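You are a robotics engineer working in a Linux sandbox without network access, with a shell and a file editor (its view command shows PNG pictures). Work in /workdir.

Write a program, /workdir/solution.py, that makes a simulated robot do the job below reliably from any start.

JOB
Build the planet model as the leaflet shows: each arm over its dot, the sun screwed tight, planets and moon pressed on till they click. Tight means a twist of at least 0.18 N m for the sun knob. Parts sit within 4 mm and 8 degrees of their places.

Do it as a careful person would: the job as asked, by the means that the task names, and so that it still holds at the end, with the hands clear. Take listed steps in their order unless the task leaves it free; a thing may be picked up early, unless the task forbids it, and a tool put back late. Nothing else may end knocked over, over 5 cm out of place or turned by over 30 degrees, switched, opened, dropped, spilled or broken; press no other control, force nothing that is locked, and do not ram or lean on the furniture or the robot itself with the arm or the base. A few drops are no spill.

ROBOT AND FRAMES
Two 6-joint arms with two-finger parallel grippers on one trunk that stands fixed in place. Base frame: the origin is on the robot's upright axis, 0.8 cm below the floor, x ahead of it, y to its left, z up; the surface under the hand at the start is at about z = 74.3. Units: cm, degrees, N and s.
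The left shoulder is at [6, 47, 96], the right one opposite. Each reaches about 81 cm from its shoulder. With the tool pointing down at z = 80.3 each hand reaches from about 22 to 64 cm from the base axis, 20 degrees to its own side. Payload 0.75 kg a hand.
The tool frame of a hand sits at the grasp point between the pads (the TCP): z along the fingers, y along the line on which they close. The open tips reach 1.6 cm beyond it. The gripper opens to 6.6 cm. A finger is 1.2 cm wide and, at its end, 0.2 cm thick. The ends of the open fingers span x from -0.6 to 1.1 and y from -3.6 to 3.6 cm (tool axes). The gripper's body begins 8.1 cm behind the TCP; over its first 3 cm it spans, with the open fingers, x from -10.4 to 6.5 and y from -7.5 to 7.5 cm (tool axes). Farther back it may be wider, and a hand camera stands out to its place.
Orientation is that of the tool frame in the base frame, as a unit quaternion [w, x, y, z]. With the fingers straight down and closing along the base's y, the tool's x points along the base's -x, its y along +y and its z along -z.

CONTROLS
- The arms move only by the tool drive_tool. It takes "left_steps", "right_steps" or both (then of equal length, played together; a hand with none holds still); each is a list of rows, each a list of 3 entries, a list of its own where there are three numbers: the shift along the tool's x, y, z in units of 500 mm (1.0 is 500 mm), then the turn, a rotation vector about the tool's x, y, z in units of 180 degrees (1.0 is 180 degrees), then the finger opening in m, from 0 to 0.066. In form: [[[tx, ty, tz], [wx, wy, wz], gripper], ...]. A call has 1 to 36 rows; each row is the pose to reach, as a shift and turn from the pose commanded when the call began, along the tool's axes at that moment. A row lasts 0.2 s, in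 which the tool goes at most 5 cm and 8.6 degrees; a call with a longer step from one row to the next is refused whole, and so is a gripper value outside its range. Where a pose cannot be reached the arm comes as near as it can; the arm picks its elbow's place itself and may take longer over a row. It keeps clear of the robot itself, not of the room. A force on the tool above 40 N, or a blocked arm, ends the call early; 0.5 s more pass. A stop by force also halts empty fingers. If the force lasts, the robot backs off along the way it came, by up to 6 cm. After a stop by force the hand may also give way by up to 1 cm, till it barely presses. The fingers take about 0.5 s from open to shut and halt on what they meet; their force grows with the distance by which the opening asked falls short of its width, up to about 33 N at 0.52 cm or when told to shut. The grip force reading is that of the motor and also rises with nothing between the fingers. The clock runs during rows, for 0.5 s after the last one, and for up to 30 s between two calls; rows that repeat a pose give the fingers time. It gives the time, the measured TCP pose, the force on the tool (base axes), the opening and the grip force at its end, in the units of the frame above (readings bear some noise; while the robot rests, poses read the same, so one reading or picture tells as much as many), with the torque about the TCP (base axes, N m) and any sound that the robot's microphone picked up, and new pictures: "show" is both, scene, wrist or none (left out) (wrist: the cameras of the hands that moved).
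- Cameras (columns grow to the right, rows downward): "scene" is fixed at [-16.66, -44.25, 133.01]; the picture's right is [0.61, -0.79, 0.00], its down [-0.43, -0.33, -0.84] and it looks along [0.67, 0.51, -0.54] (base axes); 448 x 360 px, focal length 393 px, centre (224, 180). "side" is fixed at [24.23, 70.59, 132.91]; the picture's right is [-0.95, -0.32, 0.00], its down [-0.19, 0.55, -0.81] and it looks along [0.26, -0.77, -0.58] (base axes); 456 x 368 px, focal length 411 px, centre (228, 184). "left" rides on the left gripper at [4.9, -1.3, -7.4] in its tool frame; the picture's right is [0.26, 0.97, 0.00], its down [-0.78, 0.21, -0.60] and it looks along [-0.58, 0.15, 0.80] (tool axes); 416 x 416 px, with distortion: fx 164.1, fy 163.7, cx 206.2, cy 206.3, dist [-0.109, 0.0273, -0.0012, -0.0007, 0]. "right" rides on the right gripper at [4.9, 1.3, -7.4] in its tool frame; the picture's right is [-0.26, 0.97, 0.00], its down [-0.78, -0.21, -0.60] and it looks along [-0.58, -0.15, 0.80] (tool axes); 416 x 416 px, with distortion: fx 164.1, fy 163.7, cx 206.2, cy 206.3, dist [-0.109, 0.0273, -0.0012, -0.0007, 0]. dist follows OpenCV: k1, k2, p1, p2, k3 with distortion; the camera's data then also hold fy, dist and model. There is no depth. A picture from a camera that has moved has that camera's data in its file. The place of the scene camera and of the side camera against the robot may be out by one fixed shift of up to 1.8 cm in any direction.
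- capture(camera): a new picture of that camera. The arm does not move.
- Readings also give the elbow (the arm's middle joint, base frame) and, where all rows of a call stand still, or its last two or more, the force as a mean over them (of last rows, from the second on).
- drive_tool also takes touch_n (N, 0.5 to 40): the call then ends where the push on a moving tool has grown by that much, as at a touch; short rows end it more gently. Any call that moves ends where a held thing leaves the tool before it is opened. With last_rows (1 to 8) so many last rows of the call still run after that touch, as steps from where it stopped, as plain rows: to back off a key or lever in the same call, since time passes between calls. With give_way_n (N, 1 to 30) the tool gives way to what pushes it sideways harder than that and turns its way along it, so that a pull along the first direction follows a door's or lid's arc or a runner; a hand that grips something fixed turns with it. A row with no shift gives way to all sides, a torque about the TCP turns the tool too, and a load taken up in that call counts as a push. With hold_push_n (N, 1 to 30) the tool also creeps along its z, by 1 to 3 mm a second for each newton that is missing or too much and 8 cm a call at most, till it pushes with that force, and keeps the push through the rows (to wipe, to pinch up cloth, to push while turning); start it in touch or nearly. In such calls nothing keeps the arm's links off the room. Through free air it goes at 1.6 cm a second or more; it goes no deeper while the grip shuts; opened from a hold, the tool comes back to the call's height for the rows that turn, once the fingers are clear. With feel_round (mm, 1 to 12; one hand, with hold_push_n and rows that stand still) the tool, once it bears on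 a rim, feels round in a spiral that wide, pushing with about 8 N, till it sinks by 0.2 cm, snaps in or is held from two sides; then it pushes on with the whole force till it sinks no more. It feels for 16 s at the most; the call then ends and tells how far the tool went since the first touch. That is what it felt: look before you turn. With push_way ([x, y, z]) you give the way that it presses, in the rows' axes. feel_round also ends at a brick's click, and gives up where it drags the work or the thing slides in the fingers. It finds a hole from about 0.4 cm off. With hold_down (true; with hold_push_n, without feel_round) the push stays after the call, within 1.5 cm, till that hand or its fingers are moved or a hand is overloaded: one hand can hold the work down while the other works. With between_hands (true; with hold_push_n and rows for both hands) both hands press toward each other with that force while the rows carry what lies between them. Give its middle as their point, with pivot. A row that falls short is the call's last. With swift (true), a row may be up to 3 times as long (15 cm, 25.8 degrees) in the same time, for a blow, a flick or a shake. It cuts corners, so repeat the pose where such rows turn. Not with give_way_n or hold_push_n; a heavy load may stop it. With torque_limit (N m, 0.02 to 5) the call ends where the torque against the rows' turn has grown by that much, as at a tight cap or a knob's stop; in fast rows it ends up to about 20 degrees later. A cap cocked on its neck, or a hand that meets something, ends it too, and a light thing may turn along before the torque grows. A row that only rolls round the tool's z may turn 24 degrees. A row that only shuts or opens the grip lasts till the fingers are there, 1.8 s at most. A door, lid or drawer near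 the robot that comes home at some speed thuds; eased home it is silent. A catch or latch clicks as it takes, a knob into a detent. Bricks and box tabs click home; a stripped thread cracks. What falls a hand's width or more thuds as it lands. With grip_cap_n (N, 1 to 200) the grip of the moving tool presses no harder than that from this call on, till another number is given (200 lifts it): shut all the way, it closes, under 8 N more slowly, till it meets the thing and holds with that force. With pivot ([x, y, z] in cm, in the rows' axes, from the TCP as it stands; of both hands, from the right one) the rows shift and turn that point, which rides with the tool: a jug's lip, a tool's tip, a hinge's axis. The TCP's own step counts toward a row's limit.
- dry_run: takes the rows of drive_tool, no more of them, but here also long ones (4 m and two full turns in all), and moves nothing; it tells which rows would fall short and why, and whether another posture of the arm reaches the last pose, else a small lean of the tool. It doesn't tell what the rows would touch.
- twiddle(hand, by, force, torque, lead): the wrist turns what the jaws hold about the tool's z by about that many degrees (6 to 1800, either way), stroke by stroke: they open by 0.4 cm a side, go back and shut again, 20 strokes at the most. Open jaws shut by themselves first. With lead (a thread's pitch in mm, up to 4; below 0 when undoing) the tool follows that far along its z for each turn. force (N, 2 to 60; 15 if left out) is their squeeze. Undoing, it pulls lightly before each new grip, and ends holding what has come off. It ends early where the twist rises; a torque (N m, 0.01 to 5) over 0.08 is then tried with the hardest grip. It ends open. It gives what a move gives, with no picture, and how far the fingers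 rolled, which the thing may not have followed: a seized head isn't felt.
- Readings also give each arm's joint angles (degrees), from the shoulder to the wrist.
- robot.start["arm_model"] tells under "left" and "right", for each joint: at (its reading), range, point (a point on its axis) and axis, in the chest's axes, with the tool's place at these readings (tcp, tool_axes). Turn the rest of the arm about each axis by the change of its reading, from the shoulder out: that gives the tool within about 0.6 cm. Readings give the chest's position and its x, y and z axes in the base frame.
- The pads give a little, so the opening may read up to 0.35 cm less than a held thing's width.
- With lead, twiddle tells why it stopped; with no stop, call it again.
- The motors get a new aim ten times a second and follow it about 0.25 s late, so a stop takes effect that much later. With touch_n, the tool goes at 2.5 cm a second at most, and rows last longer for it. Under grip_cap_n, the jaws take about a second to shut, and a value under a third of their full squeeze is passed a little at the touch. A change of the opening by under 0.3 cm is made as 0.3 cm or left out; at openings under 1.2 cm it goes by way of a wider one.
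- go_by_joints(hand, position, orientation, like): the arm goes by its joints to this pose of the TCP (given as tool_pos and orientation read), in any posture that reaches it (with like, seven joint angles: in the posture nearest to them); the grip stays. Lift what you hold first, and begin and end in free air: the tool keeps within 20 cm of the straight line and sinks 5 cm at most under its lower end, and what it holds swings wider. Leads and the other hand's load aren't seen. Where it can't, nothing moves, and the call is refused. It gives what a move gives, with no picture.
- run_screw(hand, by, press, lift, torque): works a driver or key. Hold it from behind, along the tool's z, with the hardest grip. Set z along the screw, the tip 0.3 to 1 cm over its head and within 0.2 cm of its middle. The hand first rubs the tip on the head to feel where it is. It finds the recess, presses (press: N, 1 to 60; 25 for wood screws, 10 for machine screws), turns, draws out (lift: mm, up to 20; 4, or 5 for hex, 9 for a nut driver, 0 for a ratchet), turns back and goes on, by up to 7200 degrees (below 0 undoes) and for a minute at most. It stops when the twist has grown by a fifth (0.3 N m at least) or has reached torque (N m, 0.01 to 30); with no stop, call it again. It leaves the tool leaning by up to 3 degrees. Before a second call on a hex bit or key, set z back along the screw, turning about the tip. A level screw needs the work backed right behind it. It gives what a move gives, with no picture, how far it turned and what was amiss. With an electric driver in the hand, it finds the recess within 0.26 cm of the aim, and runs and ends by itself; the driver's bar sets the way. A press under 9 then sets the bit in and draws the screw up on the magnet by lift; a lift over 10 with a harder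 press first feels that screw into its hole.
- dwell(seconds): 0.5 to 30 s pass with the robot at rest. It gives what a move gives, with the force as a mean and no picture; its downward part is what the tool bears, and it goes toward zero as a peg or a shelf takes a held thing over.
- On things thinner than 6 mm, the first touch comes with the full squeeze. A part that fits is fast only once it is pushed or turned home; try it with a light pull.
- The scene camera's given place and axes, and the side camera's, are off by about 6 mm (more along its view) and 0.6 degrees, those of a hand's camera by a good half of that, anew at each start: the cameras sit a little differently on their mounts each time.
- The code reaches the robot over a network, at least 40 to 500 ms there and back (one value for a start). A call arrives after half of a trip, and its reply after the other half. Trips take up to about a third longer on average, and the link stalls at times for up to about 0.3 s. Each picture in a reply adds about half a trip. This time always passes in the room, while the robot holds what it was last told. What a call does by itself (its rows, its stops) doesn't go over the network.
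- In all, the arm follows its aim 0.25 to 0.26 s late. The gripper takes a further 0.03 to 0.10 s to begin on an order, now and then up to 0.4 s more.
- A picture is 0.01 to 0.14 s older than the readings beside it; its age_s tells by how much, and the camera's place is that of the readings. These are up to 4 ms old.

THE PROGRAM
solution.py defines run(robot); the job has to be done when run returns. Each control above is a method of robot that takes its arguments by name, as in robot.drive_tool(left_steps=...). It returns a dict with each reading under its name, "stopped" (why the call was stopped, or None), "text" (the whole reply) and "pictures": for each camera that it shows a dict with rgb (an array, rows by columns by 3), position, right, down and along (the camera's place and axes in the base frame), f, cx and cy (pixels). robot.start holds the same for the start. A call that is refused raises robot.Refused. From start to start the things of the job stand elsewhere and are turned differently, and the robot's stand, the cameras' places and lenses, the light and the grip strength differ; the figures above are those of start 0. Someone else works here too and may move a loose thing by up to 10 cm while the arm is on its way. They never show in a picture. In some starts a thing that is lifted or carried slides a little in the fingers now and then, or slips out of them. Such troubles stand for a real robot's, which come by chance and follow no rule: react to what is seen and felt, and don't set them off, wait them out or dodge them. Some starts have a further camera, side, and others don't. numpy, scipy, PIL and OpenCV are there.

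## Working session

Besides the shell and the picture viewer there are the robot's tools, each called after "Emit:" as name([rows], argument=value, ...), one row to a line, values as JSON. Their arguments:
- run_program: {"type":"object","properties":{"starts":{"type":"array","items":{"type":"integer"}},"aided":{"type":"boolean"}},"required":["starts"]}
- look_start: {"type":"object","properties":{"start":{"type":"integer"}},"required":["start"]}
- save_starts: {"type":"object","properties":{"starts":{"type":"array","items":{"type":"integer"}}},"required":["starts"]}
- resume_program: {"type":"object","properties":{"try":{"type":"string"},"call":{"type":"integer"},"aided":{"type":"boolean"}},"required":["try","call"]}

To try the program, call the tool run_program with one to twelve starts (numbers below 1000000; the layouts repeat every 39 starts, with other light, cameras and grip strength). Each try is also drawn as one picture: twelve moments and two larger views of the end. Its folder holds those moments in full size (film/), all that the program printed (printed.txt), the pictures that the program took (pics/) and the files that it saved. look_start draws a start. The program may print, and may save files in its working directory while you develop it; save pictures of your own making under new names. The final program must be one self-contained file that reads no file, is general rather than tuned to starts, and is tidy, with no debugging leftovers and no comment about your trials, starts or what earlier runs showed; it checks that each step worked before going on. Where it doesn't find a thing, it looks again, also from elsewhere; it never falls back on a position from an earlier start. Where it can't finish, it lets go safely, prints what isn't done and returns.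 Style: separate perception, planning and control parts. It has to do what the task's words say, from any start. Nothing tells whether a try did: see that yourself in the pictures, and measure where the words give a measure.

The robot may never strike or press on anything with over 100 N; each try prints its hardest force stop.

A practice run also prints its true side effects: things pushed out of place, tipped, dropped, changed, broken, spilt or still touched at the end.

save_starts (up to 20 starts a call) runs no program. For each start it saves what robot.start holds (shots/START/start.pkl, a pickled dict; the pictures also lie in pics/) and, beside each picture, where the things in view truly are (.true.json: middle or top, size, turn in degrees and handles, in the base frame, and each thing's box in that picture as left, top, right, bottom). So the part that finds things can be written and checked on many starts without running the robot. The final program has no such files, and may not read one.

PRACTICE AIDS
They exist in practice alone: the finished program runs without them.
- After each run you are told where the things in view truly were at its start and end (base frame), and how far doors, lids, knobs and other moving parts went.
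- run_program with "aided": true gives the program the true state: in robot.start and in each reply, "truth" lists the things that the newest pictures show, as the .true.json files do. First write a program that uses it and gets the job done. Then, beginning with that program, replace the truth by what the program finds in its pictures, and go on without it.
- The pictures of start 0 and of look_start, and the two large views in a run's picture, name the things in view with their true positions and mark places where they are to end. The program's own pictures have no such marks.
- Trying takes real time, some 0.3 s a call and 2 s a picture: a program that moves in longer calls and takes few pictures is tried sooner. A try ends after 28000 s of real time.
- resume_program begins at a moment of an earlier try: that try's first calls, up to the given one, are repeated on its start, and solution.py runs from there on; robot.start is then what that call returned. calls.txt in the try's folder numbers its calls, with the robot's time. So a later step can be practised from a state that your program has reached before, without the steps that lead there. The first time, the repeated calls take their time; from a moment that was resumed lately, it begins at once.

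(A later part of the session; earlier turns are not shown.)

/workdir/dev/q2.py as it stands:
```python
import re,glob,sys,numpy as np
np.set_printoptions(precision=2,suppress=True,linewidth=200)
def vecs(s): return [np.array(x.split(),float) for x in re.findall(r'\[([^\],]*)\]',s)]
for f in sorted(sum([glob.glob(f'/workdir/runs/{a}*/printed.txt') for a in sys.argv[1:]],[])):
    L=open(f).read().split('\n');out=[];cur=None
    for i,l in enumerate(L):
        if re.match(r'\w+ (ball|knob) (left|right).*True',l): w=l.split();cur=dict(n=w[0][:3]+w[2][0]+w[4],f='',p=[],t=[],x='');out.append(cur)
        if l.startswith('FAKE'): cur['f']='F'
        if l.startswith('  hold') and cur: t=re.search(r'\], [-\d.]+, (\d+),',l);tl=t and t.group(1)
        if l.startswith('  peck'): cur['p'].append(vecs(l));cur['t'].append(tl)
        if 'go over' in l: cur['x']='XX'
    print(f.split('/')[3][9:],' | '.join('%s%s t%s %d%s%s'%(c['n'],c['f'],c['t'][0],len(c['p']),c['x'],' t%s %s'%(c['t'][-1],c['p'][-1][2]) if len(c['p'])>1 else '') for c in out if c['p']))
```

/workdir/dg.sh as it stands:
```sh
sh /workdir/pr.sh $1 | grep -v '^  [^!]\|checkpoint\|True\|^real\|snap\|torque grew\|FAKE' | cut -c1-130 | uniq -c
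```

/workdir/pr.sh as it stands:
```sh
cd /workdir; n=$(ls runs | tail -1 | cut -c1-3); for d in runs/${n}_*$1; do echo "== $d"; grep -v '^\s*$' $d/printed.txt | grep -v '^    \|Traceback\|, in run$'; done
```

Emit:
run_program(starts=[54,85,63,43,55,56,58,60,61,62,64,66], aided=true)

```text
start 54: the program ran to its end; ended at 547 s after 340 calls; force stops 0; side effects: none; picture: runs/051_start54/film.png
truly, at the start (base frame, cm): star dial middle [54.5, -0.1, 81.6], turned 101.0 degrees; saturn arm middle [34.1, 22.8, 80.2], turned -84.0 degrees; jupiter arm middle [38.7, -24.6, 79.5], turned -84.0 degrees; mars arm middle [39.9, 24.6, 78.9], turned -84.0 degrees; earth arm middle [44.7, -24.0, 78.2], turned -84.0 degrees; venus arm middle [58.6, 29.7, 77.6], turned 3.0 degrees; mercury arm middle [69.4, -24.2, 77.0], turned -115.0 degrees; spacer collar middle [57.2, 19.8, 75.8], turned -116.0 degrees; saturn ball middle [45.6, 33.0, 76.7], turned 20.0 degrees; jupiter ball middle [56.2, -30.6, 77.0], turned 96.0 degrees; mars ball middle [53.2, 18.8, 76.3], turned 173.0 degrees; earth ball middle [57.4, -25.0, 76.4], turned 64.0 degrees; moon ball middle [46.5, -32.3, 76.1], turned -23.0 degrees; venus ball middle [35.4, 32.8, 76.4], turned 170.0 degrees; mercury ball middle [34.3, 3.3, 76.2], turned -105.0 degrees; sun knob middle [50.6, -20.0, 77.4], turned 137.0 degrees
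truly, at the end (base frame, cm): star dial middle [54.6, -0.2, 81.6], turned 101.0 degrees; saturn arm middle [55.6, -5.5, 82.8], turned -79.0 degrees; jupiter arm middle [53.8, 4.3, 83.5], turned 101.0 degrees; mars arm middle [51.7, -2.6, 84.1], turned -141.0 degrees; earth arm middle [58.0, 2.7, 84.8], turned 41.0 degrees; venus arm middle [52.5, 0.5, 85.4], turned 160.0 degrees; mercury arm middle [69.5, -24.2, 77.0], turned -114.0 degrees; spacer collar middle [57.2, 19.8, 75.8], turned -116.0 degrees; saturn ball middle [45.6, 33.0, 76.7], turned 20.0 degrees; jupiter ball middle [56.2, -30.6, 77.0], turned 96.0 degrees; earth ball middle [57.4, -25.0, 76.4], turned 64.0 degrees; moon ball middle [46.5, -32.3, 76.1], turned -23.0 degrees; venus ball middle [35.4, 32.8, 76.4], turned 170.0 degrees; mercury ball middle [34.3, 3.3, 76.2], turned -105.0 degrees; sun knob middle [50.5, -20.0, 77.4], turned 137.0 degrees

start 85: the program ran to its end; ended at 1646 s after 1068 calls; force stops 0; side effects: none; picture: runs/051_start85/film.png
truly, at the start (base frame, cm): star dial middle [48.5, 4.9, 80.4], turned -88.0 degrees; saturn arm middle [32.3, 27.9, 79.1], turned -88.0 degrees; jupiter arm middle [33.3, -22.1, 78.4], turned -68.0 degrees; mars arm middle [29.6, 11.0, 77.8], turned -112.0 degrees; earth arm middle [39.9, -19.4, 77.1], turned -88.0 degrees; venus arm middle [47.9, 31.4, 76.5], turned -88.0 degrees; mercury arm middle [62.5, -11.9, 75.8], turned -97.0 degrees; spacer collar middle [49.6, 22.9, 74.7], turned -110.0 degrees; saturn ball middle [58.4, 30.8, 75.6], turned -144.0 degrees; jupiter ball middle [57.2, -27.4, 75.9], turned 100.0 degrees; mars ball middle [41.1, 35.9, 75.2], turned 34.0 degrees; earth ball middle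 [50.0, -17.2, 75.3], turned -163.0 degrees; moon ball middle [47.6, -10.1, 74.9], turned 141.0 degrees; venus ball middle [38.3, 31.3, 75.3], turned -46.0 degrees; mercury ball middle [55.0, -22.3, 75.0], turned -153.0 degrees; sun knob middle [46.0, -25.4, 76.3], turned 18.0 degrees
truly, at the end (base frame, cm): star dial middle [48.4, 4.8, 80.4], turned -87.0 degrees; saturn arm middle [48.1, 10.2, 81.7], turned 93.0 degrees; jupiter arm middle [48.7, 0.3, 82.3], turned -86.0 degrees; mars arm middle [51.6, 6.9, 83.0], turned 33.0 degrees; earth arm middle [44.7, 2.4, 83.6], turned -147.0 degrees; venus arm middle [50.3, 3.8, 84.3], turned -27.0 degrees; mercury arm middle [47.1, 5.5, 84.9], turned 153.0 degrees; spacer collar middle [48.4, 4.8, 85.1], turned 13.0 degrees; saturn ball middle [47.8, 16.4, 87.6], turned -160.0 degrees; jupiter ball middle [49.0, -5.2, 87.8], turned 117.0 degrees; mars ball middle [55.4, 9.4, 87.1], turned 79.0 degrees; earth ball middle [42.7, 1.1, 87.2], turned -149.0 degrees; moon ball middle [40.2, -0.5, 86.9], turned 132.0 degrees; venus ball middle [53.0, 2.4, 87.2], turned -152.0 degrees; mercury ball middle [45.0, 6.5, 87.0], turned -166.0 degrees; sun knob middle [48.4, 4.8, 87.8], turned 35.0 degrees

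start 63: the program ran to its end; ended at 1656 s after 1010 calls; force stops 0; side effects: none; picture: runs/051_start63/film.png
truly, at the start (base frame, cm): star dial middle [48.6, 3.6, 81.0], turned -174.0 degrees; saturn arm middle [28.8, 26.2, 79.7], turned -83.0 degrees; jupiter arm middle [32.2, -23.7, 78.8], turned 120.0 degrees; mars arm middle [34.6, 28.1, 78.4], turned -83.0 degrees; earth arm middle [40.7, -20.2, 77.7], turned -83.0 degrees; venus arm middle [40.5, 29.0, 77.1], turned -83.0 degrees; mercury arm middle [47.5, -17.5, 76.4], turned 141.0 degrees; spacer collar middle [55.7, 26.1, 75.3], turned 136.0 degrees; saturn ball middle [55.1, 33.5, 76.2], turned -22.0 degrees; jupiter ball middle [58.2, -17.9, 76.5], turned 178.0 degrees; mars ball middle [51.5, 25.9, 75.8], turned -86.0 degrees; earth ball middle [56.6, -12.2, 75.9], turned 12.0 degrees; moon ball middle [63.6, -21.6, 75.5], turned 164.0 degrees; venus ball middle [25.5, 10.9, 75.1], turned -33.0 degrees; mercury ball middle [62.2, -25.7, 75.6], turned -128.0 degrees; sun knob middle [31.0, -3.8, 76.9], turned -82.0 degrees
truly, at the end (base frame, cm): star dial middle [48.1, 3.8, 81.0], turned -170.0 degrees; saturn arm middle [53.4, 4.6, 82.3], turned 9.0 degrees; jupiter arm middle [43.6, 3.0, 82.9], turned -171.0 degrees; mars arm middle [50.5, 0.9, 83.6], turned -50.0 degrees; earth arm middle [45.3, 7.2, 84.2], turned 129.0 degrees; venus arm middle [47.3, 1.7, 84.8], turned -111.0 degrees; mercury arm middle [48.6, 5.1, 85.5], turned 69.0 degrees; spacer collar middle [48.1, 3.8, 85.7], turned 115.0 degrees; saturn ball middle [59.5, 5.6, 88.2], turned -22.0 degrees; jupiter ball middle [38.2, 2.2, 88.4], turned -166.0 degrees; mars ball middle [53.5,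 -2.7, 87.7], turned -144.0 degrees; earth ball middle [43.8, 9.0, 87.8], turned -18.0 degrees; moon ball middle [41.9, 11.4, 87.5], turned 180.0 degrees; venus ball middle [46.2, -1.1, 87.8], turned 120.0 degrees; mercury ball middle [49.4, 7.3, 87.6], turned -59.0 degrees; sun knob middle [48.1, 3.8, 88.4], turned 121.0 degrees

start 43: the program ran to its end; ended at 1688 s after 999 calls; force stops 0; side effects: none; picture: runs/051_start43/film.png
truly, at the start (base frame, cm): star dial middle [47.8, 3.9, 80.7], turned -95.0 degrees; saturn arm middle [34.5, 28.8, 79.3], turned -95.0 degrees; jupiter arm middle [27.1, -13.1, 78.5], turned -93.0 degrees; mars arm middle [40.6, 29.4, 78.0], turned -95.0 degrees; earth arm middle [37.1, -15.5, 77.0], turned -91.0 degrees; venus arm middle [52.6, 32.5, 76.7], turned 161.0 degrees; mercury arm middle [50.5, -19.6, 76.1], turned -103.0 degrees; spacer collar middle [52.8, 20.4, 74.9], turned -70.0 degrees; saturn ball middle [62.2, 35.1, 75.8], turned 111.0 degrees; jupiter ball middle [42.7, -28.6, 76.1], turned -122.0 degrees; mars ball middle [52.5, 26.2, 75.4], turned 78.0 degrees; earth ball middle [55.2, -23.0, 75.5], turned 114.0 degrees; moon ball middle [62.3, -13.7, 74.4], turned 166.0 degrees; venus ball middle [31.0, 16.3, 75.5], turned -50.0 degrees; mercury ball middle [55.4, -12.4, 75.3], turned 121.0 degrees; sun knob middle [28.9, 5.9, 76.5], turned 164.0 degrees
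truly, at the end (base frame, cm): star dial middle [47.0, 4.5, 80.7], turned -95.0 degrees; saturn arm middle [47.5, 9.8, 81.9], turned 85.0 degrees; jupiter arm middle [46.6, -0.1, 82.5], turned -95.0 degrees; mars arm middle [50.4, 6.1, 83.2], turned 25.0 degrees; earth arm middle [42.9, 2.6, 83.8], turned -156.0 degrees; venus arm middle [48.8, 3.2, 84.5], turned -35.0 degrees; mercury arm middle [45.8, 5.3, 85.1], turned 145.0 degrees; spacer collar middle [47.0, 4.5, 85.3], turned -72.0 degrees; saturn ball middle [48.0, 16.0, 87.8], turned 96.0 degrees; jupiter ball middle [46.1, -5.5, 88.0], turned -61.0 degrees; mars ball middle [54.6, 8.0, 87.4], turned 96.0 degrees; earth ball middle [40.8, 1.6, 87.5], turned 54.0 degrees; moon ball middle [38.1, 0.4, 87.1], turned -127.0 degrees; venus ball middle [51.2, 1.5, 87.4], turned -66.0 degrees; mercury ball middle [43.9, 6.7, 87.2], turned -154.0 degrees; sun knob middle [47.0, 4.5, 88.0], turned 152.0 degrees

start 55: the program ran to its end; ended at 1650 s after 1079 calls; force stops 0; side effects: none; picture: runs/051_start55/film.png
truly, at the start (base frame, cm): star dial middle [51.2, 0.6, 80.1], turned -87.0 degrees; saturn arm middle [34.6, 23.3, 78.8], turned -87.0 degrees; jupiter arm middle [35.8, -27.3, 77.9], turned -102.0 degrees; mars arm middle [40.5, 24.8, 77.5], turned -87.0 degrees; earth arm middle [44.9, -25.6, 76.5], turned 107.0 degrees; venus arm middle [54.0, 20.1, 76.2], turned 103.0 degrees; mercury arm middle [54.6, -16.6, 75.5], turned -37.0 degrees; spacer collar middle [30.8, 10.6, 74.1], turned 72.0 degrees; saturn ball middle [54.4, 30.6, 75.3], turned -137.0 degrees; jupiter ball middle [55.5, -30.9, 75.6], turned 41.0 degrees; mars ball middle [43.7, 34.0, 74.9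], turned 66.0 degrees; earth ball middle [36.1, -5.3, 75.0], turned 2.0 degrees; moon ball middle [65.5, -32.3, 74.6], turned -158.0 degrees; venus ball middle [32.5, -1.8, 75.0], turned 28.0 degrees; mercury ball middle [65.3, -18.2, 74.7], turned 160.0 degrees; sun knob middle [37.1, -12.4, 76.0], turned -87.0 degrees
truly, at the end (base frame, cm): star dial middle [50.7, 0.2, 80.1], turned -84.0 degrees; saturn arm middle [50.2, 5.5, 81.4], turned 95.0 degrees; jupiter arm middle [51.1, -4.4, 82.0], turned -85.0 degrees; mars arm middle [53.8, 2.3, 82.7], turned 35.0 degrees; earth arm middle [47.0, -2.4, 83.3], turned -145.0 degrees; venus arm middle [52.6, -0.7, 83.9], turned -24.0 degrees; mercury arm middle [49.3, 0.8, 84.6], turned 155.0 degrees; spacer collar middle [50.7, 0.1, 84.8], turned 26.0 degrees; saturn ball middle [49.6, 11.7, 87.3], turned -167.0 degrees; jupiter ball middle [51.5, -9.8, 87.5], turned 40.0 degrees; mars ball middle [57.5, 5.0, 86.8], turned 126.0 degrees; earth ball middle [45.1, -3.8, 86.9], turned 2.0 degrees; moon ball middle [42.7, -5.5, 86.6], turned -111.0 degrees; venus ball middle [55.4, -2.0, 86.9], turned 1.0 degrees; mercury ball middle [47.2, 1.8, 86.7], turned 163.0 degrees; sun knob middle [50.7, 0.2, 87.5], turned -168.0 degrees

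start 56: the program ran to its end; ended at 1477 s after 902 calls; force stops 0; side effects: none; picture: runs/051_start56/film.png
truly, at the start (base frame, cm): star dial middle [47.4, 9.7, 81.1], turned -85.0 degrees; saturn arm middle [28.5, 32.9, 79.7], turned -84.0 degrees; jupiter arm middle [31.0, -2.5, 78.9], turned 96.0 degrees; mars arm middle [34.3, 34.8, 78.4], turned -84.0 degrees; earth arm middle [39.8, -13.7, 77.7], turned -84.0 degrees; venus arm middle [46.4, 29.5, 77.1], turned 100.0 degrees; mercury arm middle [46.3, -19.3, 76.4], turned -156.0 degrees; spacer collar middle [45.5, 42.9, 75.3], turned 102.0 degrees; saturn ball middle [54.8, 44.1, 76.2], turned 148.0 degrees; jupiter ball middle [64.2, -18.9, 76.5], turned 58.0 degrees; mars ball middle [40.0, 41.5, 75.8], turned -169.0 degrees; earth ball middle [31.5, 7.0, 75.9], turned -150.0 degrees; moon ball middle [31.8, -17.2, 75.6], turned -82.0 degrees; venus ball middle [41.1, 27.4, 75.9], turned -170.0 degrees; mercury ball middle [59.2, -19.5, 75.7], turned -175.0 degrees; sun knob middle [27.9, 12.6, 76.9], turned 158.0 degrees
truly, at the end (base frame, cm): star dial middle [47.3, 9.7, 81.1], turned -85.0 degrees; saturn arm middle [46.8, 15.0, 82.3], turned 95.0 degrees; jupiter arm middle [47.6, 5.1, 82.9], turned -85.0 degrees; mars arm middle [50.4, 11.8, 83.6], turned 35.0 degrees; earth arm middle [43.7, 7.0, 84.2], turned -143.0 degrees; venus arm middle [49.3, 8.8, 84.9], turned -24.0 degrees; mercury arm middle [45.9, 10.3, 85.5], turned 155.0 degrees; spacer collar middle [47.2, 9.7, 85.7], turned -20.0 degrees; saturn ball middle [46.2, 21.2, 88.2], turned 118.0 degrees; jupiter ball middle [48.1, -0.3, 88.4], turned 73.0 degrees; mars ball middle [54.2,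 14.5, 87.7], turned 101.0 degrees; earth ball middle [41.8, 5.6, 87.9], turned 179.0 degrees; moon ball middle [39.4, 3.8, 87.5], turned -128.0 degrees; venus ball middle [52.0, 7.6, 87.8], turned 143.0 degrees; mercury ball middle [43.8, 11.3, 87.6], turned -113.0 degrees; sun knob middle [47.3, 9.7, 88.4], turned 128.0 degrees

start 58: the program ran to its end; ended at 1637 s after 1036 calls; force stops 0; side effects: none; picture: runs/051_start58/film.png
truly, at the start (base frame, cm): star dial middle [45.9, 7.4, 79.9], turned -87.0 degrees; saturn arm middle [28.0, 29.2, 78.5], turned -67.0 degrees; jupiter arm middle [29.9, -15.0, 77.7], turned -96.0 degrees; mars arm middle [35.4, 31.7, 77.2], turned -87.0 degrees; earth arm middle [37.6, -17.0, 76.5], turned -87.0 degrees; venus arm middle [41.4, 32.1, 75.9], turned -87.0 degrees; mercury arm middle [43.5, -15.2, 75.2], turned -87.0 degrees; spacer collar middle [35.9, 40.7, 74.1], turned 173.0 degrees; saturn ball middle [48.3, 39.0, 75.0], turned -110.0 degrees; jupiter ball middle [57.0, -8.2, 75.3], turned 24.0 degrees; mars ball middle [57.5, 24.2, 74.6], turned -101.0 degrees; earth ball middle [47.7, -15.8, 74.7], turned 60.0 degrees; moon ball middle [57.9, -25.5, 74.4], turned 166.0 degrees; venus ball middle [38.8, 24.1, 74.7], turned -121.0 degrees; mercury ball middle [49.5, -23.6, 74.5], turned 80.0 degrees; sun knob middle [28.6, 7.4, 75.7], turned -58.0 degrees
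truly, at the end (base frame, cm): star dial middle [45.8, 7.7, 79.9], turned -89.0 degrees; saturn arm middle [45.7, 13.1, 81.1], turned 90.0 degrees; jupiter arm middle [45.8, 3.1, 81.7], turned -90.0 degrees; mars arm middle [49.1, 9.6, 82.4], turned 30.0 degrees; earth arm middle [41.9, 5.5, 83.0], turned -150.0 degrees; venus arm middle [47.7, 6.6, 83.7], turned -30.0 degrees; mercury arm middle [44.5, 8.4, 84.3], turned 151.0 degrees; spacer collar middle [45.7, 7.6, 84.5], turned 56.0 degrees; saturn ball middle [45.7, 19.3, 87.0], turned -126.0 degrees; jupiter ball middle [45.8, -2.3, 87.2], turned 54.0 degrees; mars ball middle [53.1, 11.9, 86.5], turned -131.0 degrees; earth ball middle [39.9, 4.3, 86.7], turned 106.0 degrees; moon ball middle [37.3, 2.8, 86.3], turned -165.0 degrees; venus ball middle [50.3, 5.1, 86.6], turned 178.0 degrees; mercury ball middle [42.5, 9.5, 86.4], turned 114.0 degrees; sun knob middle [45.8, 7.7, 87.2], turned -151.0 degrees

start 60: the program ran to its end; ended at 1858 s after 1193 calls; force stops 0; side effects: none; picture: runs/051_start60/film.png
truly, at the start (base frame, cm): star dial middle [53.8, -6.3, 79.7], turned -95.0 degrees; saturn arm middle [40.5, 18.5, 78.3], turned -95.0 degrees; jupiter arm middle [36.4, -29.0, 77.7], turned -95.0 degrees; mars arm middle [47.0, 17.3, 77.1], turned 84.0 degrees; earth arm middle [42.4, -29.5, 76.4], turned -95.0 degrees; venus arm middle [47.7, 26.5, 75.8], turned -6.0 degrees; mercury arm middle [42.1, -38.5, 75.1], turned 171.0 degrees; spacer collar middle [60.4, 26.1, 74.0], turned -65.0 degrees; saturn ball middle [65.6, 23.9, 74.9], turned 168.0 degrees; jupiter ball middle [50.1, -29.3, 75.2], turned 47.0 degrees; mars ball middle [61.1, 17.5, 74.4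], turned 2.0 degrees; earth ball middle [53.7, -38.9, 74.6], turned -162.0 degrees; moon ball middle [65.0, -22.8, 74.2], turned 123.0 degrees; venus ball middle [54.6, 11.5, 74.6], turned -34.0 degrees; mercury ball middle [65.5, -27.7, 74.3], turned -170.0 degrees; sun knob middle [34.9, -14.0, 75.6], turned 99.0 degrees
truly, at the end (base frame, cm): star dial middle [53.7, -7.2, 79.7], turned -95.0 degrees; saturn arm middle [54.2, -1.8, 81.0], turned 85.0 degrees; jupiter arm middle [53.3, -11.8, 81.6], turned -95.0 degrees; mars arm middle [57.1, -5.6, 82.3], turned 25.0 degrees; earth arm middle [49.7, -9.1, 82.9], turned -155.0 degrees; venus arm middle [55.5, -8.4, 83.5], turned -35.0 degrees; mercury arm middle [52.5, -6.4, 84.2], turned 145.0 degrees; spacer collar middle [53.7, -7.2, 84.4], turned -126.0 degrees; saturn ball middle [54.7, 4.3, 86.9], turned 139.0 degrees; jupiter ball middle [52.8, -17.2, 87.1], turned 47.0 degrees; mars ball middle [61.3, -3.7, 86.4], turned -48.0 degrees; earth ball middle [47.6, -10.1, 86.5], turned -74.0 degrees; moon ball middle [44.9, -11.4, 86.2], turned 145.0 degrees; venus ball middle [58.0, -10.2, 86.5], turned -13.0 degrees; mercury ball middle [50.6, -5.0, 86.3], turned -159.0 degrees; sun knob middle [53.7, -7.2, 87.1], turned 75.0 degrees

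start 61: the program ran to its end; ended at 1730 s after 1058 calls; force stops 0; side effects: none; picture: runs/051_start61/film.png
truly, at the start (base frame, cm): star dial middle [47.7, 5.0, 80.1], turned -95.0 degrees; saturn arm middle [34.4, 29.7, 78.7], turned -95.0 degrees; jupiter arm middle [28.7, -11.8, 77.9], turned 91.0 degrees; mars arm middle [32.4, 15.9, 77.5], turned -92.0 degrees; earth arm middle [47.4, -17.6, 76.5], turned -101.0 degrees; venus arm middle [42.5, 34.5, 76.2], turned -111.0 degrees; mercury arm middle [42.5, -17.1, 75.5], turned -95.0 degrees; spacer collar middle [53.1, 20.8, 74.4], turned 98.0 degrees; saturn ball middle [59.8, 32.1, 75.2], turned -95.0 degrees; jupiter ball middle [59.0, -25.7, 75.6], turned 81.0 degrees; mars ball middle [54.3, 31.3, 74.8], turned -96.0 degrees; earth ball middle [53.7, -28.1, 75.0], turned -76.0 degrees; moon ball middle [55.2, -11.9, 74.6], turned 159.0 degrees; venus ball middle [43.9, 21.4, 74.9], turned -137.0 degrees; mercury ball middle [40.9, -26.3, 74.7], turned -162.0 degrees; sun knob middle [29.3, 1.5, 75.9], turned -169.0 degrees
truly, at the end (base frame, cm): star dial middle [47.7, 5.1, 80.1], turned -95.0 degrees; saturn arm middle [48.2, 10.5, 81.4], turned 85.0 degrees; jupiter arm middle [47.3, 0.6, 82.0], turned -95.0 degrees; mars arm middle [51.1, 6.7, 82.7], turned 25.0 degrees; earth arm middle [43.6, 3.3, 83.3], turned -156.0 degrees; venus arm middle [49.5, 3.9, 83.9], turned -35.0 degrees; mercury arm middle [46.5, 6.0, 84.6], turned 145.0 degrees; spacer collar middle [47.7, 5.1, 84.7], turned 121.0 degrees; saturn ball middle [48.7, 16.7, 87.2], turned -109.0 degrees; jupiter ball middle [46.8, -4.8, 87.5], turned 126.0 degrees; mars ball middle [55.3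, 8.6, 86.8], turned -126.0 degrees; earth ball middle [41.5, 2.3, 86.9], turned -31.0 degrees; moon ball middle [38.8, 1.1, 86.6], turned -174.0 degrees; venus ball middle [52.0, 2.1, 86.9], turned 178.0 degrees; mercury ball middle [44.6, 7.3, 86.6], turned 173.0 degrees; sun knob middle [47.7, 5.1, 87.5], turned 149.0 degrees

start 62: the program ran to its end; ended at 1465 s after 936 calls; force stops 0; side effects: none; picture: runs/051_start62/film.png
truly, at the start (base frame, cm): star dial middle [46.1, -5.1, 80.4], turned -94.0 degrees; saturn arm middle [32.3, 19.4, 79.0], turned -94.0 degrees; jupiter arm middle [29.1, -28.1, 78.3], turned -94.0 degrees; mars arm middle [38.3, 20.2, 77.7], turned -94.0 degrees; earth arm middle [35.1, -28.5, 77.0], turned -94.0 degrees; venus arm middle [56.7, 26.3, 76.4], turned -168.0 degrees; mercury arm middle [41.1, -27.3, 75.7], turned -94.0 degrees; spacer collar middle [47.7, 10.9, 74.6], turned -70.0 degrees; saturn ball middle [29.9, 7.0, 75.5], turned 82.0 degrees; jupiter ball middle [48.0, -23.7, 75.8], turned 143.0 degrees; mars ball middle [46.7, 22.8, 75.1], turned 27.0 degrees; earth ball middle [56.4, -27.2, 75.2], turned -63.0 degrees; moon ball middle [39.7, -36.3, 74.9], turned -21.0 degrees; venus ball middle [30.2, -1.2, 75.2], turned -36.0 degrees; mercury ball middle [34.6, -20.5, 75.0], turned 179.0 degrees; sun knob middle [28.2, -9.9, 76.2], turned 25.0 degrees
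truly, at the end (base frame, cm): star dial middle [45.6, -5.6, 80.4], turned -92.0 degrees; saturn arm middle [45.8, -0.3, 81.6], turned 87.0 degrees; jupiter arm middle [45.4, -10.2, 82.2], turned -92.0 degrees; mars arm middle [48.9, -3.9, 82.9], turned 27.0 degrees; earth arm middle [41.6, -7.7, 83.5], turned -153.0 degrees; venus arm middle [47.4, -6.8, 84.2], turned -33.0 degrees; mercury arm middle [44.3, -4.8, 84.8], turned 147.0 degrees; spacer collar middle [45.6, -5.7, 85.0], turned -90.0 degrees; saturn ball middle [46.1, 5.9, 87.5], turned 112.0 degrees; jupiter ball middle [45.2, -15.6, 87.7], turned 158.0 degrees; mars ball middle [53.0, -1.8, 87.0], turned 72.0 degrees; earth ball middle [39.5, -8.8, 87.2], turned -19.0 degrees; moon ball middle [36.9, -10.1, 86.8], turned 39.0 degrees; venus ball middle [49.9, -8.5, 87.1], turned -21.0 degrees; mercury ball middle [42.4, -3.6, 86.9], turned 36.0 degrees; sun knob middle [45.6, -5.6, 87.7], turned -36.0 degrees

start 64: the program ran to its end; ended at 2125 s after 1285 calls; force stops 0; side effects: none; picture: runs/051_start64/film.png
truly, at the start (base frame, cm): star dial middle [52.0, 6.7, 81.6], turned -88.0 degrees; saturn arm middle [35.7, 29.6, 80.2], turned -88.0 degrees; jupiter arm middle [37.5, -18.0, 79.6], turned -88.0 degrees; mars arm middle [41.6, 31.0, 79.0], turned -88.0 degrees; earth arm middle [46.4, -16.5, 78.0], turned -15.0 degrees; venus arm middle [47.6, 31.4, 77.6], turned -88.0 degrees; mercury arm middle [56.1, -25.8, 77.0], turned 16.0 degrees; spacer collar middle [49.5, 40.4, 75.9], turned -26.0 degrees; saturn ball middle [54.4, 24.7, 76.7], turned 87.0 degrees; jupiter ball middle [66.5, -13.8, 77.0], turned -96.0 degrees; mars ball middle [44.2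, 22.1, 76.3], turned -93.0 degrees; earth ball middle [66.0, -8.3, 76.5], turned 157.0 degrees; moon ball middle [50.0, -21.8, 76.1], turned -52.0 degrees; venus ball middle [55.7, 30.5, 76.4], turned 97.0 degrees; mercury ball middle [56.2, -17.7, 76.2], turned 165.0 degrees; sun knob middle [58.1, -10.6, 77.4], turned -132.0 degrees
truly, at the end (base frame, cm): star dial middle [51.3, 6.8, 81.6], turned -89.0 degrees; saturn arm middle [51.3, 12.1, 82.8], turned 90.0 degrees; jupiter arm middle [51.3, 2.2, 83.5], turned -90.0 degrees; mars arm middle [54.6, 8.6, 84.1], turned 30.0 degrees; earth arm middle [47.4, 4.5, 84.7], turned -150.0 degrees; venus arm middle [53.2, 5.6, 85.4], turned -30.0 degrees; mercury arm middle [50.0, 7.5, 86.0], turned 150.0 degrees; spacer collar middle [51.3, 6.7, 86.2], turned -115.0 degrees; saturn ball middle [51.3, 18.3, 88.7], turned 87.0 degrees; jupiter ball middle [51.3, -3.3, 89.0], turned -93.0 degrees; mars ball middle [58.6, 11.0, 88.3], turned -73.0 degrees; earth ball middle [45.4, 3.3, 88.4], turned 151.0 degrees; moon ball middle [42.8, 1.8, 88.0], turned -3.0 degrees; venus ball middle [55.8, 4.1, 88.3], turned 1.0 degrees; mercury ball middle [48.0, 8.7, 88.1], turned -136.0 degrees; sun knob middle [51.3, 6.8, 89.0], turned -111.0 degrees

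start 66: the program ran to its end; ended at 1752 s after 1126 calls; force stops 0; side effects: none; picture: runs/051_start66/film.png
truly, at the start (base frame, cm): star dial middle [51.1, 3.3, 81.5], turned -91.0 degrees; saturn arm middle [36.1, 27.1, 80.1], turned -91.0 degrees; jupiter arm middle [35.0, 7.4, 79.3], turned 90.0 degrees; mars arm middle [42.1, 28.1, 78.9], turned -91.0 degrees; earth arm middle [37.9, -16.3, 77.9], turned 145.0 degrees; venus arm middle [48.1, 28.1, 77.6], turned -91.0 degrees; mercury arm middle [62.4, -24.3, 76.9], turned -97.0 degrees; spacer collar middle [61.1, 35.8, 75.8], turned -142.0 degrees; saturn ball middle [56.1, 21.7, 76.6], turned -146.0 degrees; jupiter ball middle [42.7, -29.7, 77.0], turned 17.0 degrees; mars ball middle [40.9, 20.3, 76.2], turned -19.0 degrees; earth ball middle [50.5, -20.8, 76.4], turned 105.0 degrees; moon ball middle [64.6, -15.0, 76.0], turned 28.0 degrees; venus ball middle [46.7, 34.7, 76.3], turned -65.0 degrees; mercury ball middle [57.7, -17.3, 76.1], turned 158.0 degrees; sun knob middle [32.8, -27.0, 77.3], turned 76.0 degrees
truly, at the end (base frame, cm): star dial middle [50.8, 3.1, 81.5], turned -91.0 degrees; saturn arm middle [50.9, 8.5, 82.8], turned 89.0 degrees; jupiter arm middle [50.8, -1.5, 83.4], turned -91.0 degrees; mars arm middle [54.1, 4.9, 84.1], turned 29.0 degrees; earth arm middle [46.9, 1.0, 84.7], turned -152.0 degrees; venus arm middle [52.7, 2.0, 85.3], turned -31.0 degrees; mercury arm middle [49.6, 3.9, 86.0], turned 149.0 degrees; spacer collar middle [50.8, 3.1, 86.1], turned 158.0 degrees; saturn ball middle [51.1, 14.7, 88.6], turned -161.0 degrees; jupiter ball middle [50.7, -6.9, 88.9], turned 78.0 degrees; mars ball middle [58.2, 7.2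, 88.2], turned 24.0 degrees; earth ball middle [44.9, -0.1, 88.3], turned 150.0 degrees; moon ball middle [42.2, -1.6, 88.0], turned 43.0 degrees; venus ball middle [55.3, 0.4, 88.3], turned 122.0 degrees; mercury ball middle [47.6, 5.1, 88.0], turned 141.0 degrees; sun knob middle [50.8, 3.1, 88.9], turned 143.0 degrees
```

```bash
cd /workdir; sh dg.sh; python dev/q2.py 051
```

```text
      1 == runs/051_start43
      1 mercury arm right lean 30 yb 90 cost 4.8 0 False 347.3
      1 mercury ball right lean 30 yb -90 cost 1.1 0 False 1109.7
      1 The planet model is built.
      1 == runs/051_start54
      1 venus arm left lean 30 yb -60 cost 1.6 0 False 271.6
      4 Setback: there is no way to bring the mercury arm to its seat
      1 Not done: mercury arm, spacer collar, sun knob, venus ball, mercury ball, mars ball, moon ball, earth ball, saturn ball, jupiter b
      1 == runs/051_start55
      1 venus arm left lean 30 yb 90 cost 3.1 0 False 256.9
      1 mercury arm right lean -25 yb -120 cost 6.9 0 False 293.8
      1 Setback: the mercury arm is not where it was
      1 mercury arm right lean 35 yb 90 cost 3.5 0 False 428.9
      1 spacer collar left lean 30 yb -90 cost 0.9 0 False 545.0
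      1 The planet model is built.
      1 == runs/051_start56
      1 mercury arm right lean 22 yb -60 cost 2.6 0 False 94.2
      1 mercury ball right lean 30 yb -90 cost 1.1 0 False 926.7
      1 The planet model is built.
      1 == runs/051_start58
      1 Setback: the venus arm is not where it was
      1 mercury arm right lean 22 yb -60 cost 2.6 0 False 294.9
      1 sun knob left lean 26 yb -100 cost 3.8 0 False 555.7
      1 sun knob left lean -61 yb 79 cost 1.7 0 False 657.6
      1 sun knob right lean -28 yb 11 cost 0.8 0 False 738.8
      1 mercury ball right lean 30 yb -90 cost 0.9 0 False 1150.0
      1 The planet model is built.
      1 == runs/051_start60
      1 saturn arm left lean 35 yb -120 cost 2.0 0 False 47.4
      1 mars arm left lean 22 yb 120 cost 2.0 0 False 165.1
      1 venus arm left lean 22 yb -60 cost 2.9 0 False 312.8
      1 mercury arm right lean 30 yb -60 cost 1.5 0 False 426.5
      1 venus ball left lean 30 yb -90 cost 0.9 0 False 1103.8
      1 mars ball left lean 30 yb -90 cost 1.0 0 False 1335.9
      1 The planet model is built.
      1 == runs/051_start61
      1 jupiter arm right lean 35 yb -60 cost 2.1 0 False 90.4
      1   !! None stopped in row 6 (left hand): the held thing left the tool; the commanded pose is now the measured one
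      1 Setback: stopped in row 6 (left hand): the held thing left the tool; the commanded pose is now the measured one
      1   !! None stopped in row 5 (right hand): the held thing left the tool; the commanded pose is now the measured one
      1 Setback: stopped in row 5 (right hand): the held thing left the tool; the commanded pose is now the measured one
      1   !! None stopped in row 7 (right hand): the held thing left the tool; the commanded pose is now the measured one
      1 Setback: stopped in row 7 (right hand): the held thing left the tool; the commanded pose is now the measured one
      1 mercury arm right lean 35 yb -60 cost 2.3 0 False 603.4
      1 mercury ball right lean 30 yb -90 cost 1.0 0 False 1274.0
      1 The planet model is built.
      1 == runs/051_start62
      1 venus arm left lean 12 yb 120 cost 4.4 0 False 258.1
      1 The planet model is built.
      1 == runs/051_start63
      1 jupiter arm right lean 35 yb -120 cost 1.8 0 False 93.2
      1 mercury ball right lean 40 yb -90 cost 2.0 0 False 1065.1
      1 The planet model is built.
      1 == runs/051_start64
      1 earth arm right lean 35 yb -120 cost 2.3 0 False 89.9
      1 mercury arm right lean 30 yb -120 cost 2.0 0 False 323.1
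      1   !! None stopped in row 4 (right hand): the held thing left the tool; the commanded pose is now the measured one
      1 Setback: stopped in row 4 (right hand): the held thing left the tool; the commanded pose is now the measured one
      1 sun knob right lean 64 yb 11 cost 2.9 0 False 658.4
      1 sun knob right lean -40 yb 23 cost 1.0 0 False 733.8
      1 mercury ball right lean 30 yb -90 cost 1.1 0 False 1321.0
      1 earth ball right lean 2 yb -80 cost 3.9 1 False 1632.8
      1 earth ball right lean -48 yb 4 cost 2.0 0 False 1751.7
      1 earth ball right lean -35 yb -132 cost 1.0 0 False 1825.0
      1 The planet model is built.
      1 == runs/051_start66
      1 jupiter arm left lean 22 yb -120 cost 2.8 0 False 218.4
      1 mercury arm right lean 30 yb 90 cost 3.9 0 False 392.3
      1 venus ball left lean 35 yb -90 cost 1.4 0 False 1057.2
      1 Setback: the mercury ball does not go over its pin
      1 mercury ball right lean 40 yb -90 cost 0.7 0 False 1276.5
      1 The planet model is built.
      1 == runs/051_start85
      1   !! None stopped in row 7 (right hand): the held thing left the tool; the commanded pose is now the measured one
      1 Setback: stopped in row 7 (right hand): the held thing left the tool; the commanded pose is now the measured one
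      1   !! thud stopped in row 5 (left hand): the held thing left the tool; the commanded pose is now the measured one
      1 Setback: stopped in row 5 (left hand): the held thing left the tool; the commanded pose is now the measured one
      1 mercury arm right lean -33 yb -120 cost 9.9 2 False 391.8
      1   !! None stopped in row 7 (left hand): the held thing left the tool; the commanded pose is now the measured one
      1 Setback: stopped in row 7 (left hand): the held thing left the tool; the commanded pose is now the measured one
      1 mercury ball right lean 30 yb -90 cost 1.7 0 False 1143.3
      1 Setback: the moon ball does not click
      1 The planet model is built.
43 sunl30 t0 1 | venr40 t1 2 t1 [-0.07  0.07  0.09] | merl30 t0 1 | marl30 t0 1 | moor30 t0 1 | earr35 t1 1 | satl30 t1 1 | jupr35 t0 1
54 
55 sunl35 t0 1 | venr35 t1 1 | merr35 t0 1 | marl35 t0 1 | moor30 t1 1 | earr30 t0 1 | satl30 t0 2 t0 [-0.01 -0.03  0.16] | jupr30 t0 2 t1 [-0.04 -0.01  0.04]
56 sunl30 t0 1 | venl22 t1 1 | merl30 t0 1 | marl30 t0 2 t0 [0.   0.06 0.12] | moor30 t0 1 | earl30 t1 1 | satl30 t1 1 | jupr35 t1 5 t3 [-0.05  0.1   0.15]
58 sunl35 t0 1 | venl22 t0 1 | merl30 t0 1 | marl30 t0 1 | moor30 t1 1 | earr30 t1 1 | satl30 t0 2 t1 [0.   0.04 0.14] | jupr35 t0 1
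60 sunr35 t0 1 | venr35 t1 1 | merr30 t0 1 | marr40 t0 4 t1 [ 0.   -0.05  0.07] | moor30 t0 1 | earr30 t1 2 t1 [-0.07  0.1   0.13] | satl35 t0 1 | jupr30 t0 2 t1 [ 0.02 -0.04  0.29]
61 sunl30 t0 1 | venl22 t0 1 | merl35 t0 1 | marl30 t1 1 | moor30 t0 2 t1 [ 0.01  0.02 -0.01] | earr30 t0 1 | satl30 t1 1 | jupr30 t0 1
62 sunr30 t1 1 | venr22 t1 1 | merr30 t0 1 | marl35 t0 5 t1 [-0.03 -0.06  0.27] | moor30 t0 1 | earr30 t0 1 | satl30 t0 1 | jupr30 t0 1
63 sunr35 t0 1 | venl35 t1 1 | merl30 t0 1 | marl40 t1 1 | moor35 t0 1 | earr30 t1 1 | satl35 t0 2 t1 [ 0.01 -0.02  0.2 ] | jupr30 t0 1
64 sunl40 t0 1 | venl22 t1 1 | merl35 t0 2 t1 [-0.04  0.04 -0.  ] | marl30 t0 1 | moor30 t1 1 | earr35 t0 1 | satl30 t1 1 | jupr40 t1 1
66 sunr35 t0 1 | venr40 t1 2 t1 [0.12 0.2  0.07] | merr40 t7 6XX t8 [-0.08  0.19  0.43] | merl35 t0 1 | marl35 t0 1 | moor30 t0 1 | earr30 t1 2 t0 [-0.03  0.1  -0.01] | satl30 t0 1 | jupr35 t0 2 t0 [-0.02 -0.01  0.2 ]
85 sunr35 t0 1 | venl22 t0 1 | merl30 t0 1 | marl30 t0 1 | moor30 t4 1 | earr30 t0 1 | satl30 t0 1 | jupr30 t1 1
```

```bash
cd /workdir && sh pr.sh 54 | tail -22 | cut -c1-260; cat dev/lib.py dev/scan.py
```

```text
  home [-0.03  0.07 -0.02 -0.13  0.07  0.07] [ 8.6 -9.8 13.3]
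  let up 0 [-0.01 -0.02 -0.01]
  opened [0.02 0.05 0.  ]
  fit 68 True [-0.03 -0.01  0.06 -0.17 -0.18 -0.08]
  end ([52.5, 0.5, 85.4], 160.0, 0, [83.0, 87.8]) ([54.6, -0.2, 81.6], 101.0, 0, [75.2, 87.9]) [ 3.02 -1.35]
checkpoint mercuryarm call 264
  inspect mercury arm False [69, 70, 71, 72] 4 ([69.5, -24.2, 77.0], -114.0, 28, [74.1, 79.8])
  found mercury arm [ 15.57 -25.43   0.42] [ 15.69 -25.46  -0.12] tilt 30 ([69.5, -24.2, 77.0], -114.0, 28, [74.1, 79.8]) [73, 74, 75, 76]
  inspect mercury arm (array([ 0.06, -0.02, -0.02, -0.14, -0.96,  0.74]), np.float64(0.39929363806792006), np.float64(28.752261117799)) [77, 78, 79, 80] 4 ([69.5, -24.2, 77.0], -114.0, 28, [74.1, 79.8])
Setback: there is no way to bring the mercury arm to its seat
checkpoint mercuryarm0 call 291
  inspect mercury arm (array([ 0.  ,  0.  , -0.01, -0.13,  0.08,  0.02]), np.float64(0.39830135397221605), np.float64(28.828362847405767)) [81, 82, 83, 84] 4 ([69.5, -24.2, 77.0], -114.0, 28, [74.1, 79.8])
Setback: there is no way to bring the mercury arm to its seat
checkpoint mercuryarm1 call 305
  inspect mercury arm (array([ 0.  , -0.  , -0.01,  0.03, -0.12,  0.03]), np.float64(0.39967401123725566), np.float64(28.70822042279189)) [85, 86, 87, 88] 4 ([69.5, -24.2, 77.0], -114.0, 28, [74.1, 79.8])
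Setback: there is no way to bring the mercury arm to its seat
checkpoint mercuryarm2 call 319
  inspect mercury arm (array([-0.  ,  0.  , -0.01, -0.02,  0.06, -0.06]), np.float64(0.3960985126698255), np.float64(28.771755112585137)) [89, 90, 91, 92] 4 ([69.5, -24.2, 77.0], -114.0, 28, [74.1, 79.8])
Setback: there is no way to bring the mercury arm to its seat
checkpoint mercuryarm3 call 333
Not done: mercury arm, spacer collar, sun knob, venus ball, mercury ball, mars ball, moon ball, earth ball, saturn ball, jupiter ball
real 950 cpu 98 views 93
import sys,glob,pickle,time
sys.path.insert(0,'/workdir')
from tools import *
for f in sorted(glob.glob('/workdir/src/*.py')): exec(compile(open(f).read(),f,'exec'))
np.set_printoptions(precision=2, suppress=True, linewidth=170)
def getlog(r):
    return pickle.load(open(sorted(glob.glob(f'/workdir/runs/{r}*/log.pkl'))[0] if 'start' not in r else f'/workdir/runs/{r}/log.pkl','rb'))
class Fake:
    class Refused(Exception): pass
    def __init__(s,log): s.start=log[0][2]
def frames(log,side,stand=None):
    h=Hand(Fake(log),side,pose([-50,0,-74.3]) if stand is None else stand);out=[]
    for n,k,r in log[1:]:
        if isinstance(r,str): continue
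        if f'{side}_tool_pos' in r: h.read(r)
        if side in (r.get('pictures') or {}): out.append((h.joints.copy(),h.width,View(r['pictures'][side])))
    return h,out
def mkview(d):
    v=View.__new__(View);v.__dict__.update(d);v.rgb=v.rgb.astype(np.float32);m=v.rgb[mat_mask(v.rgb)];v.tones=tone(v.rgb*(MAT_COLOUR/np.median(m,0) if len(m)>500 else 1));return v
def sv(n):
    o=pickle.load(open(f'/workdir/tmp/sv{n}.pkl','rb'))
    return [mkview(d) for d in o['left']+o['right']],o
def crop(v,point,half,size=300,draw=(),up=True):
    """virtual pinhole looking at point; half = cm half-width"""
    a=unit(point-v.position);r=unit(np.cross(a,Z)) if abs(a[2])<.98 else unit(np.cross(a,X));d=np.cross(a,r)
    g=np.linspace(-half,half,size);P=point+g[None,:,None]*r+g[:,None,None]*d
    im=cv2.remap(v.rgb,v.project(P).astype(np.float32),None,cv2.INTER_CUBIC).clip(0,255).astype(np.uint8)
    for k,Q in enumerate(draw):
        w=Q-v.position;w=w*length(point-v.position)/(w@a)[:,None]
        for x,y in np.c_[w@r,w@d]/half*(size-1)/2+(size-1)/2:
            if abs(x)<1e4 and abs(y)<1e4: cv2.circle(im,(int(round(x)),int(round(y))),1 if size>330 else 0,[(255,0,255),(0,255,255),(255,0,0)][k%3],-1)
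    return im
def outl(p,f,v): return apply(f,p.outline(apply(inverse(f),v.position),f[2,:3])[0])
def true_pose(t,M):
    p=[p for p in make_parts() if str(p)==t['name']][0]
    c=np.array([*t['centre'][:2],t['foot_top_z'][0]+p.foot])
    if p.kind=='arm': c-=(t['size'][0]/2-1.3)*spoke(t['yaw'])
    return M@pose(c,turn(Z*t['yaw']))
def true_world(n):
    T=truth(n);st=load(n);d=T['star dial']
    class R: start=st
    M=pose([-50,0,-d['foot_top_z'][0]]);H=[Hand(R,s,M) for s in('left','right')]
    for h in H: h.joints=h.home
    sc=Scene();sc.dial.pose=M@pose([*d['centre'][:2],d['foot_top_z'][0]],turn(Z*d['yaw']));sc.mat[1,2]=-.8
    for p in sc.parts:
        if str(p) in T: p.pose=true_pose(T[str(p)],M)
    return sc,H,Planner(sc,H)
def views(r):
    f=open(sorted(glob.glob(f'/workdir/runs/{r}/views.pkl' if 'start' in r else f'/workdir/runs/{r}*/views.pkl'))[0],'rb');o=[]
    while f.peek(1):
        d=pickle.load(f);o+=d if isinstance(d,list) else [d]
    class Lazy(list):
        def __getitem__(s,i): return mkview(o[i])
    r=Lazy(range(len(o)));r.raw=o;return r
def label(im,t): cv2.putText(im,str(t),(3,13),0,0.45,(255,255,255),1);return im
def moves(r,S=None):
    L=getlog(r.replace('_','_start'));H={h.side:h for h in S.hands} if S else {s:Hand(Fake(L),s,pose()) for s in('left','right')};C={s:h.linkage.forward(h.command) for s,h in H.items()};out=[]
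    for i,(n,k,rep) in enumerate(L):
        if isinstance(rep,str): continue
        if n=='go_by_joints':
            C[k['hand']]=pose(k['position'],Rotation.from_quat(np.roll(k['orientation'],-1)).as_matrix());H[k['hand']].read(rep)
        if n=='drive_tool':
            s='left' if 'left_steps' in k else 'right';h=H[s];j0=h.joints;h.read(rep)
            P=[C[s]]+[C[s]@pose(np.array(a)*50,turn(np.array(b)*180)) for a,b,g in k[s+'_steps']];C[s]=P[-1]
            out.append(dict(i=i,side=s,P=P,cmd=np.array([np.full(6,np.nan) if (q:=h.linkage.solve(p)) is None else q for p in P]),j0=j0,j=h.joints,w=h.linkage.weight(h.joints),F=h.force,T=np.array(rep[s+'_torque']),open=k[s+'_steps'][-1][2],h=h,rep=rep,k=k))
    return out
REC=None;D=print
def TR(p): return None
class _U(pickle.Unpickler):
    def persistent_load(s,k): return globals()[k]
def ck(r,name): return _U(open(f"/workdir/runs/{r.replace('_','_start')}/ck_{name}.pkl",'rb')).load()
def why(S,p,frame):
    pl=S.planner
    for h in S.hands:
        sp=np.r_[pl.surroundings(h,p,parked=True),p.spheres(frame)[length(p.body[:,:3])>1.3]]
        for c,g in pl.grasps(p,frame):
            t=frame@g;q=h.calibration.joints(t);q2=h.calibration.joints(shifted(t,Z*pl.rise(p,frame)))
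            if q is None: continue
            boxes,_=gripper_shape(round(p.span+1.2,1));gap=box_gaps(apply(inverse(t),sp[:,:3]),boxes).min(1)-sp[:,3]
            print(h.side,'lean %.0f yb %.0f'%(np.degrees(np.arcsin(g[2,0])),bearing(g[:,1])),np.round(q),'%.1f %.1f'%(pl.strain(h,q),pl.strain(h,q2)),'gap %.2f'%gap.min(),sp[gap.argmin()],'%.1f'%pl.station_cost(h,p,frame,g,pl.surroundings(h,p,parked=True),pl.rise(p,frame)))
def plan_map(S,name='a'):
    im=np.full((700,1000,3),255,np.uint8);c=S.scene.dial.pose[:3,3];f=lambda p:(int(500-(p[1]-c[1])*10),int(400-(p[0]-c[0])*10))
    cv2.rectangle(im,f(S.scene.mat[0]),f(S.scene.mat[1]),(0,150,0))
    for s in S.scene.obstacles(): cv2.circle(im,f(s),int(s[3]*10),(255,0,0) if s[3]==.25 and s[2]==.25 else (0,0,0))
    return im
from lib import *
def scan(S,p,f,n=7):
    pl=S.planner;o=[]
    for h in S.hands:
        sp=np.r_[pl.surroundings(h,p,True),p.spheres(f)[length(p.body[:,:3])>1.3]] if p.kind=='arm' else pl.surroundings(h,p,True)
        for hd,lean in product(range(0,360,30),range(-72,73,4)):
            t=f@pl.grasp_with(p,pose(),aim(hd,lean));rise=pl.rise(p,f);q=h.calibration.joints(t);q2=h.calibration.joints(shifted(t,Z*rise))
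            if q is None or q2 is None: continue
            hs=[0,.6,*np.arange(1.5,rise+1,1.5)];r=[pl.clearance(h,shifted(t,Z*z),p.opening,sp) for z in hs]
            if min(r)<-1: continue
            tt=shifted(t,Z*hs[np.argmin(r)]);G=box_gaps(apply(inverse(tt),sp[:,:3]),gripper_shape(round(p.opening,1))[0])-sp[:,3:]
            o.append((min(r),h.side[0],hd,lean,np.round(q).astype(int),round(q2[2]),'%.0f %.0f'%(pl.strain(h,q),pl.strain(h,q2)),sp[G.min(1).argmin()].round(1),'box',G.min(0).argmin()))
    o.sort(key=lambda x:-x[0])
    for x in o[:n]: print('%.2f'%x[0],*x[1:])
```

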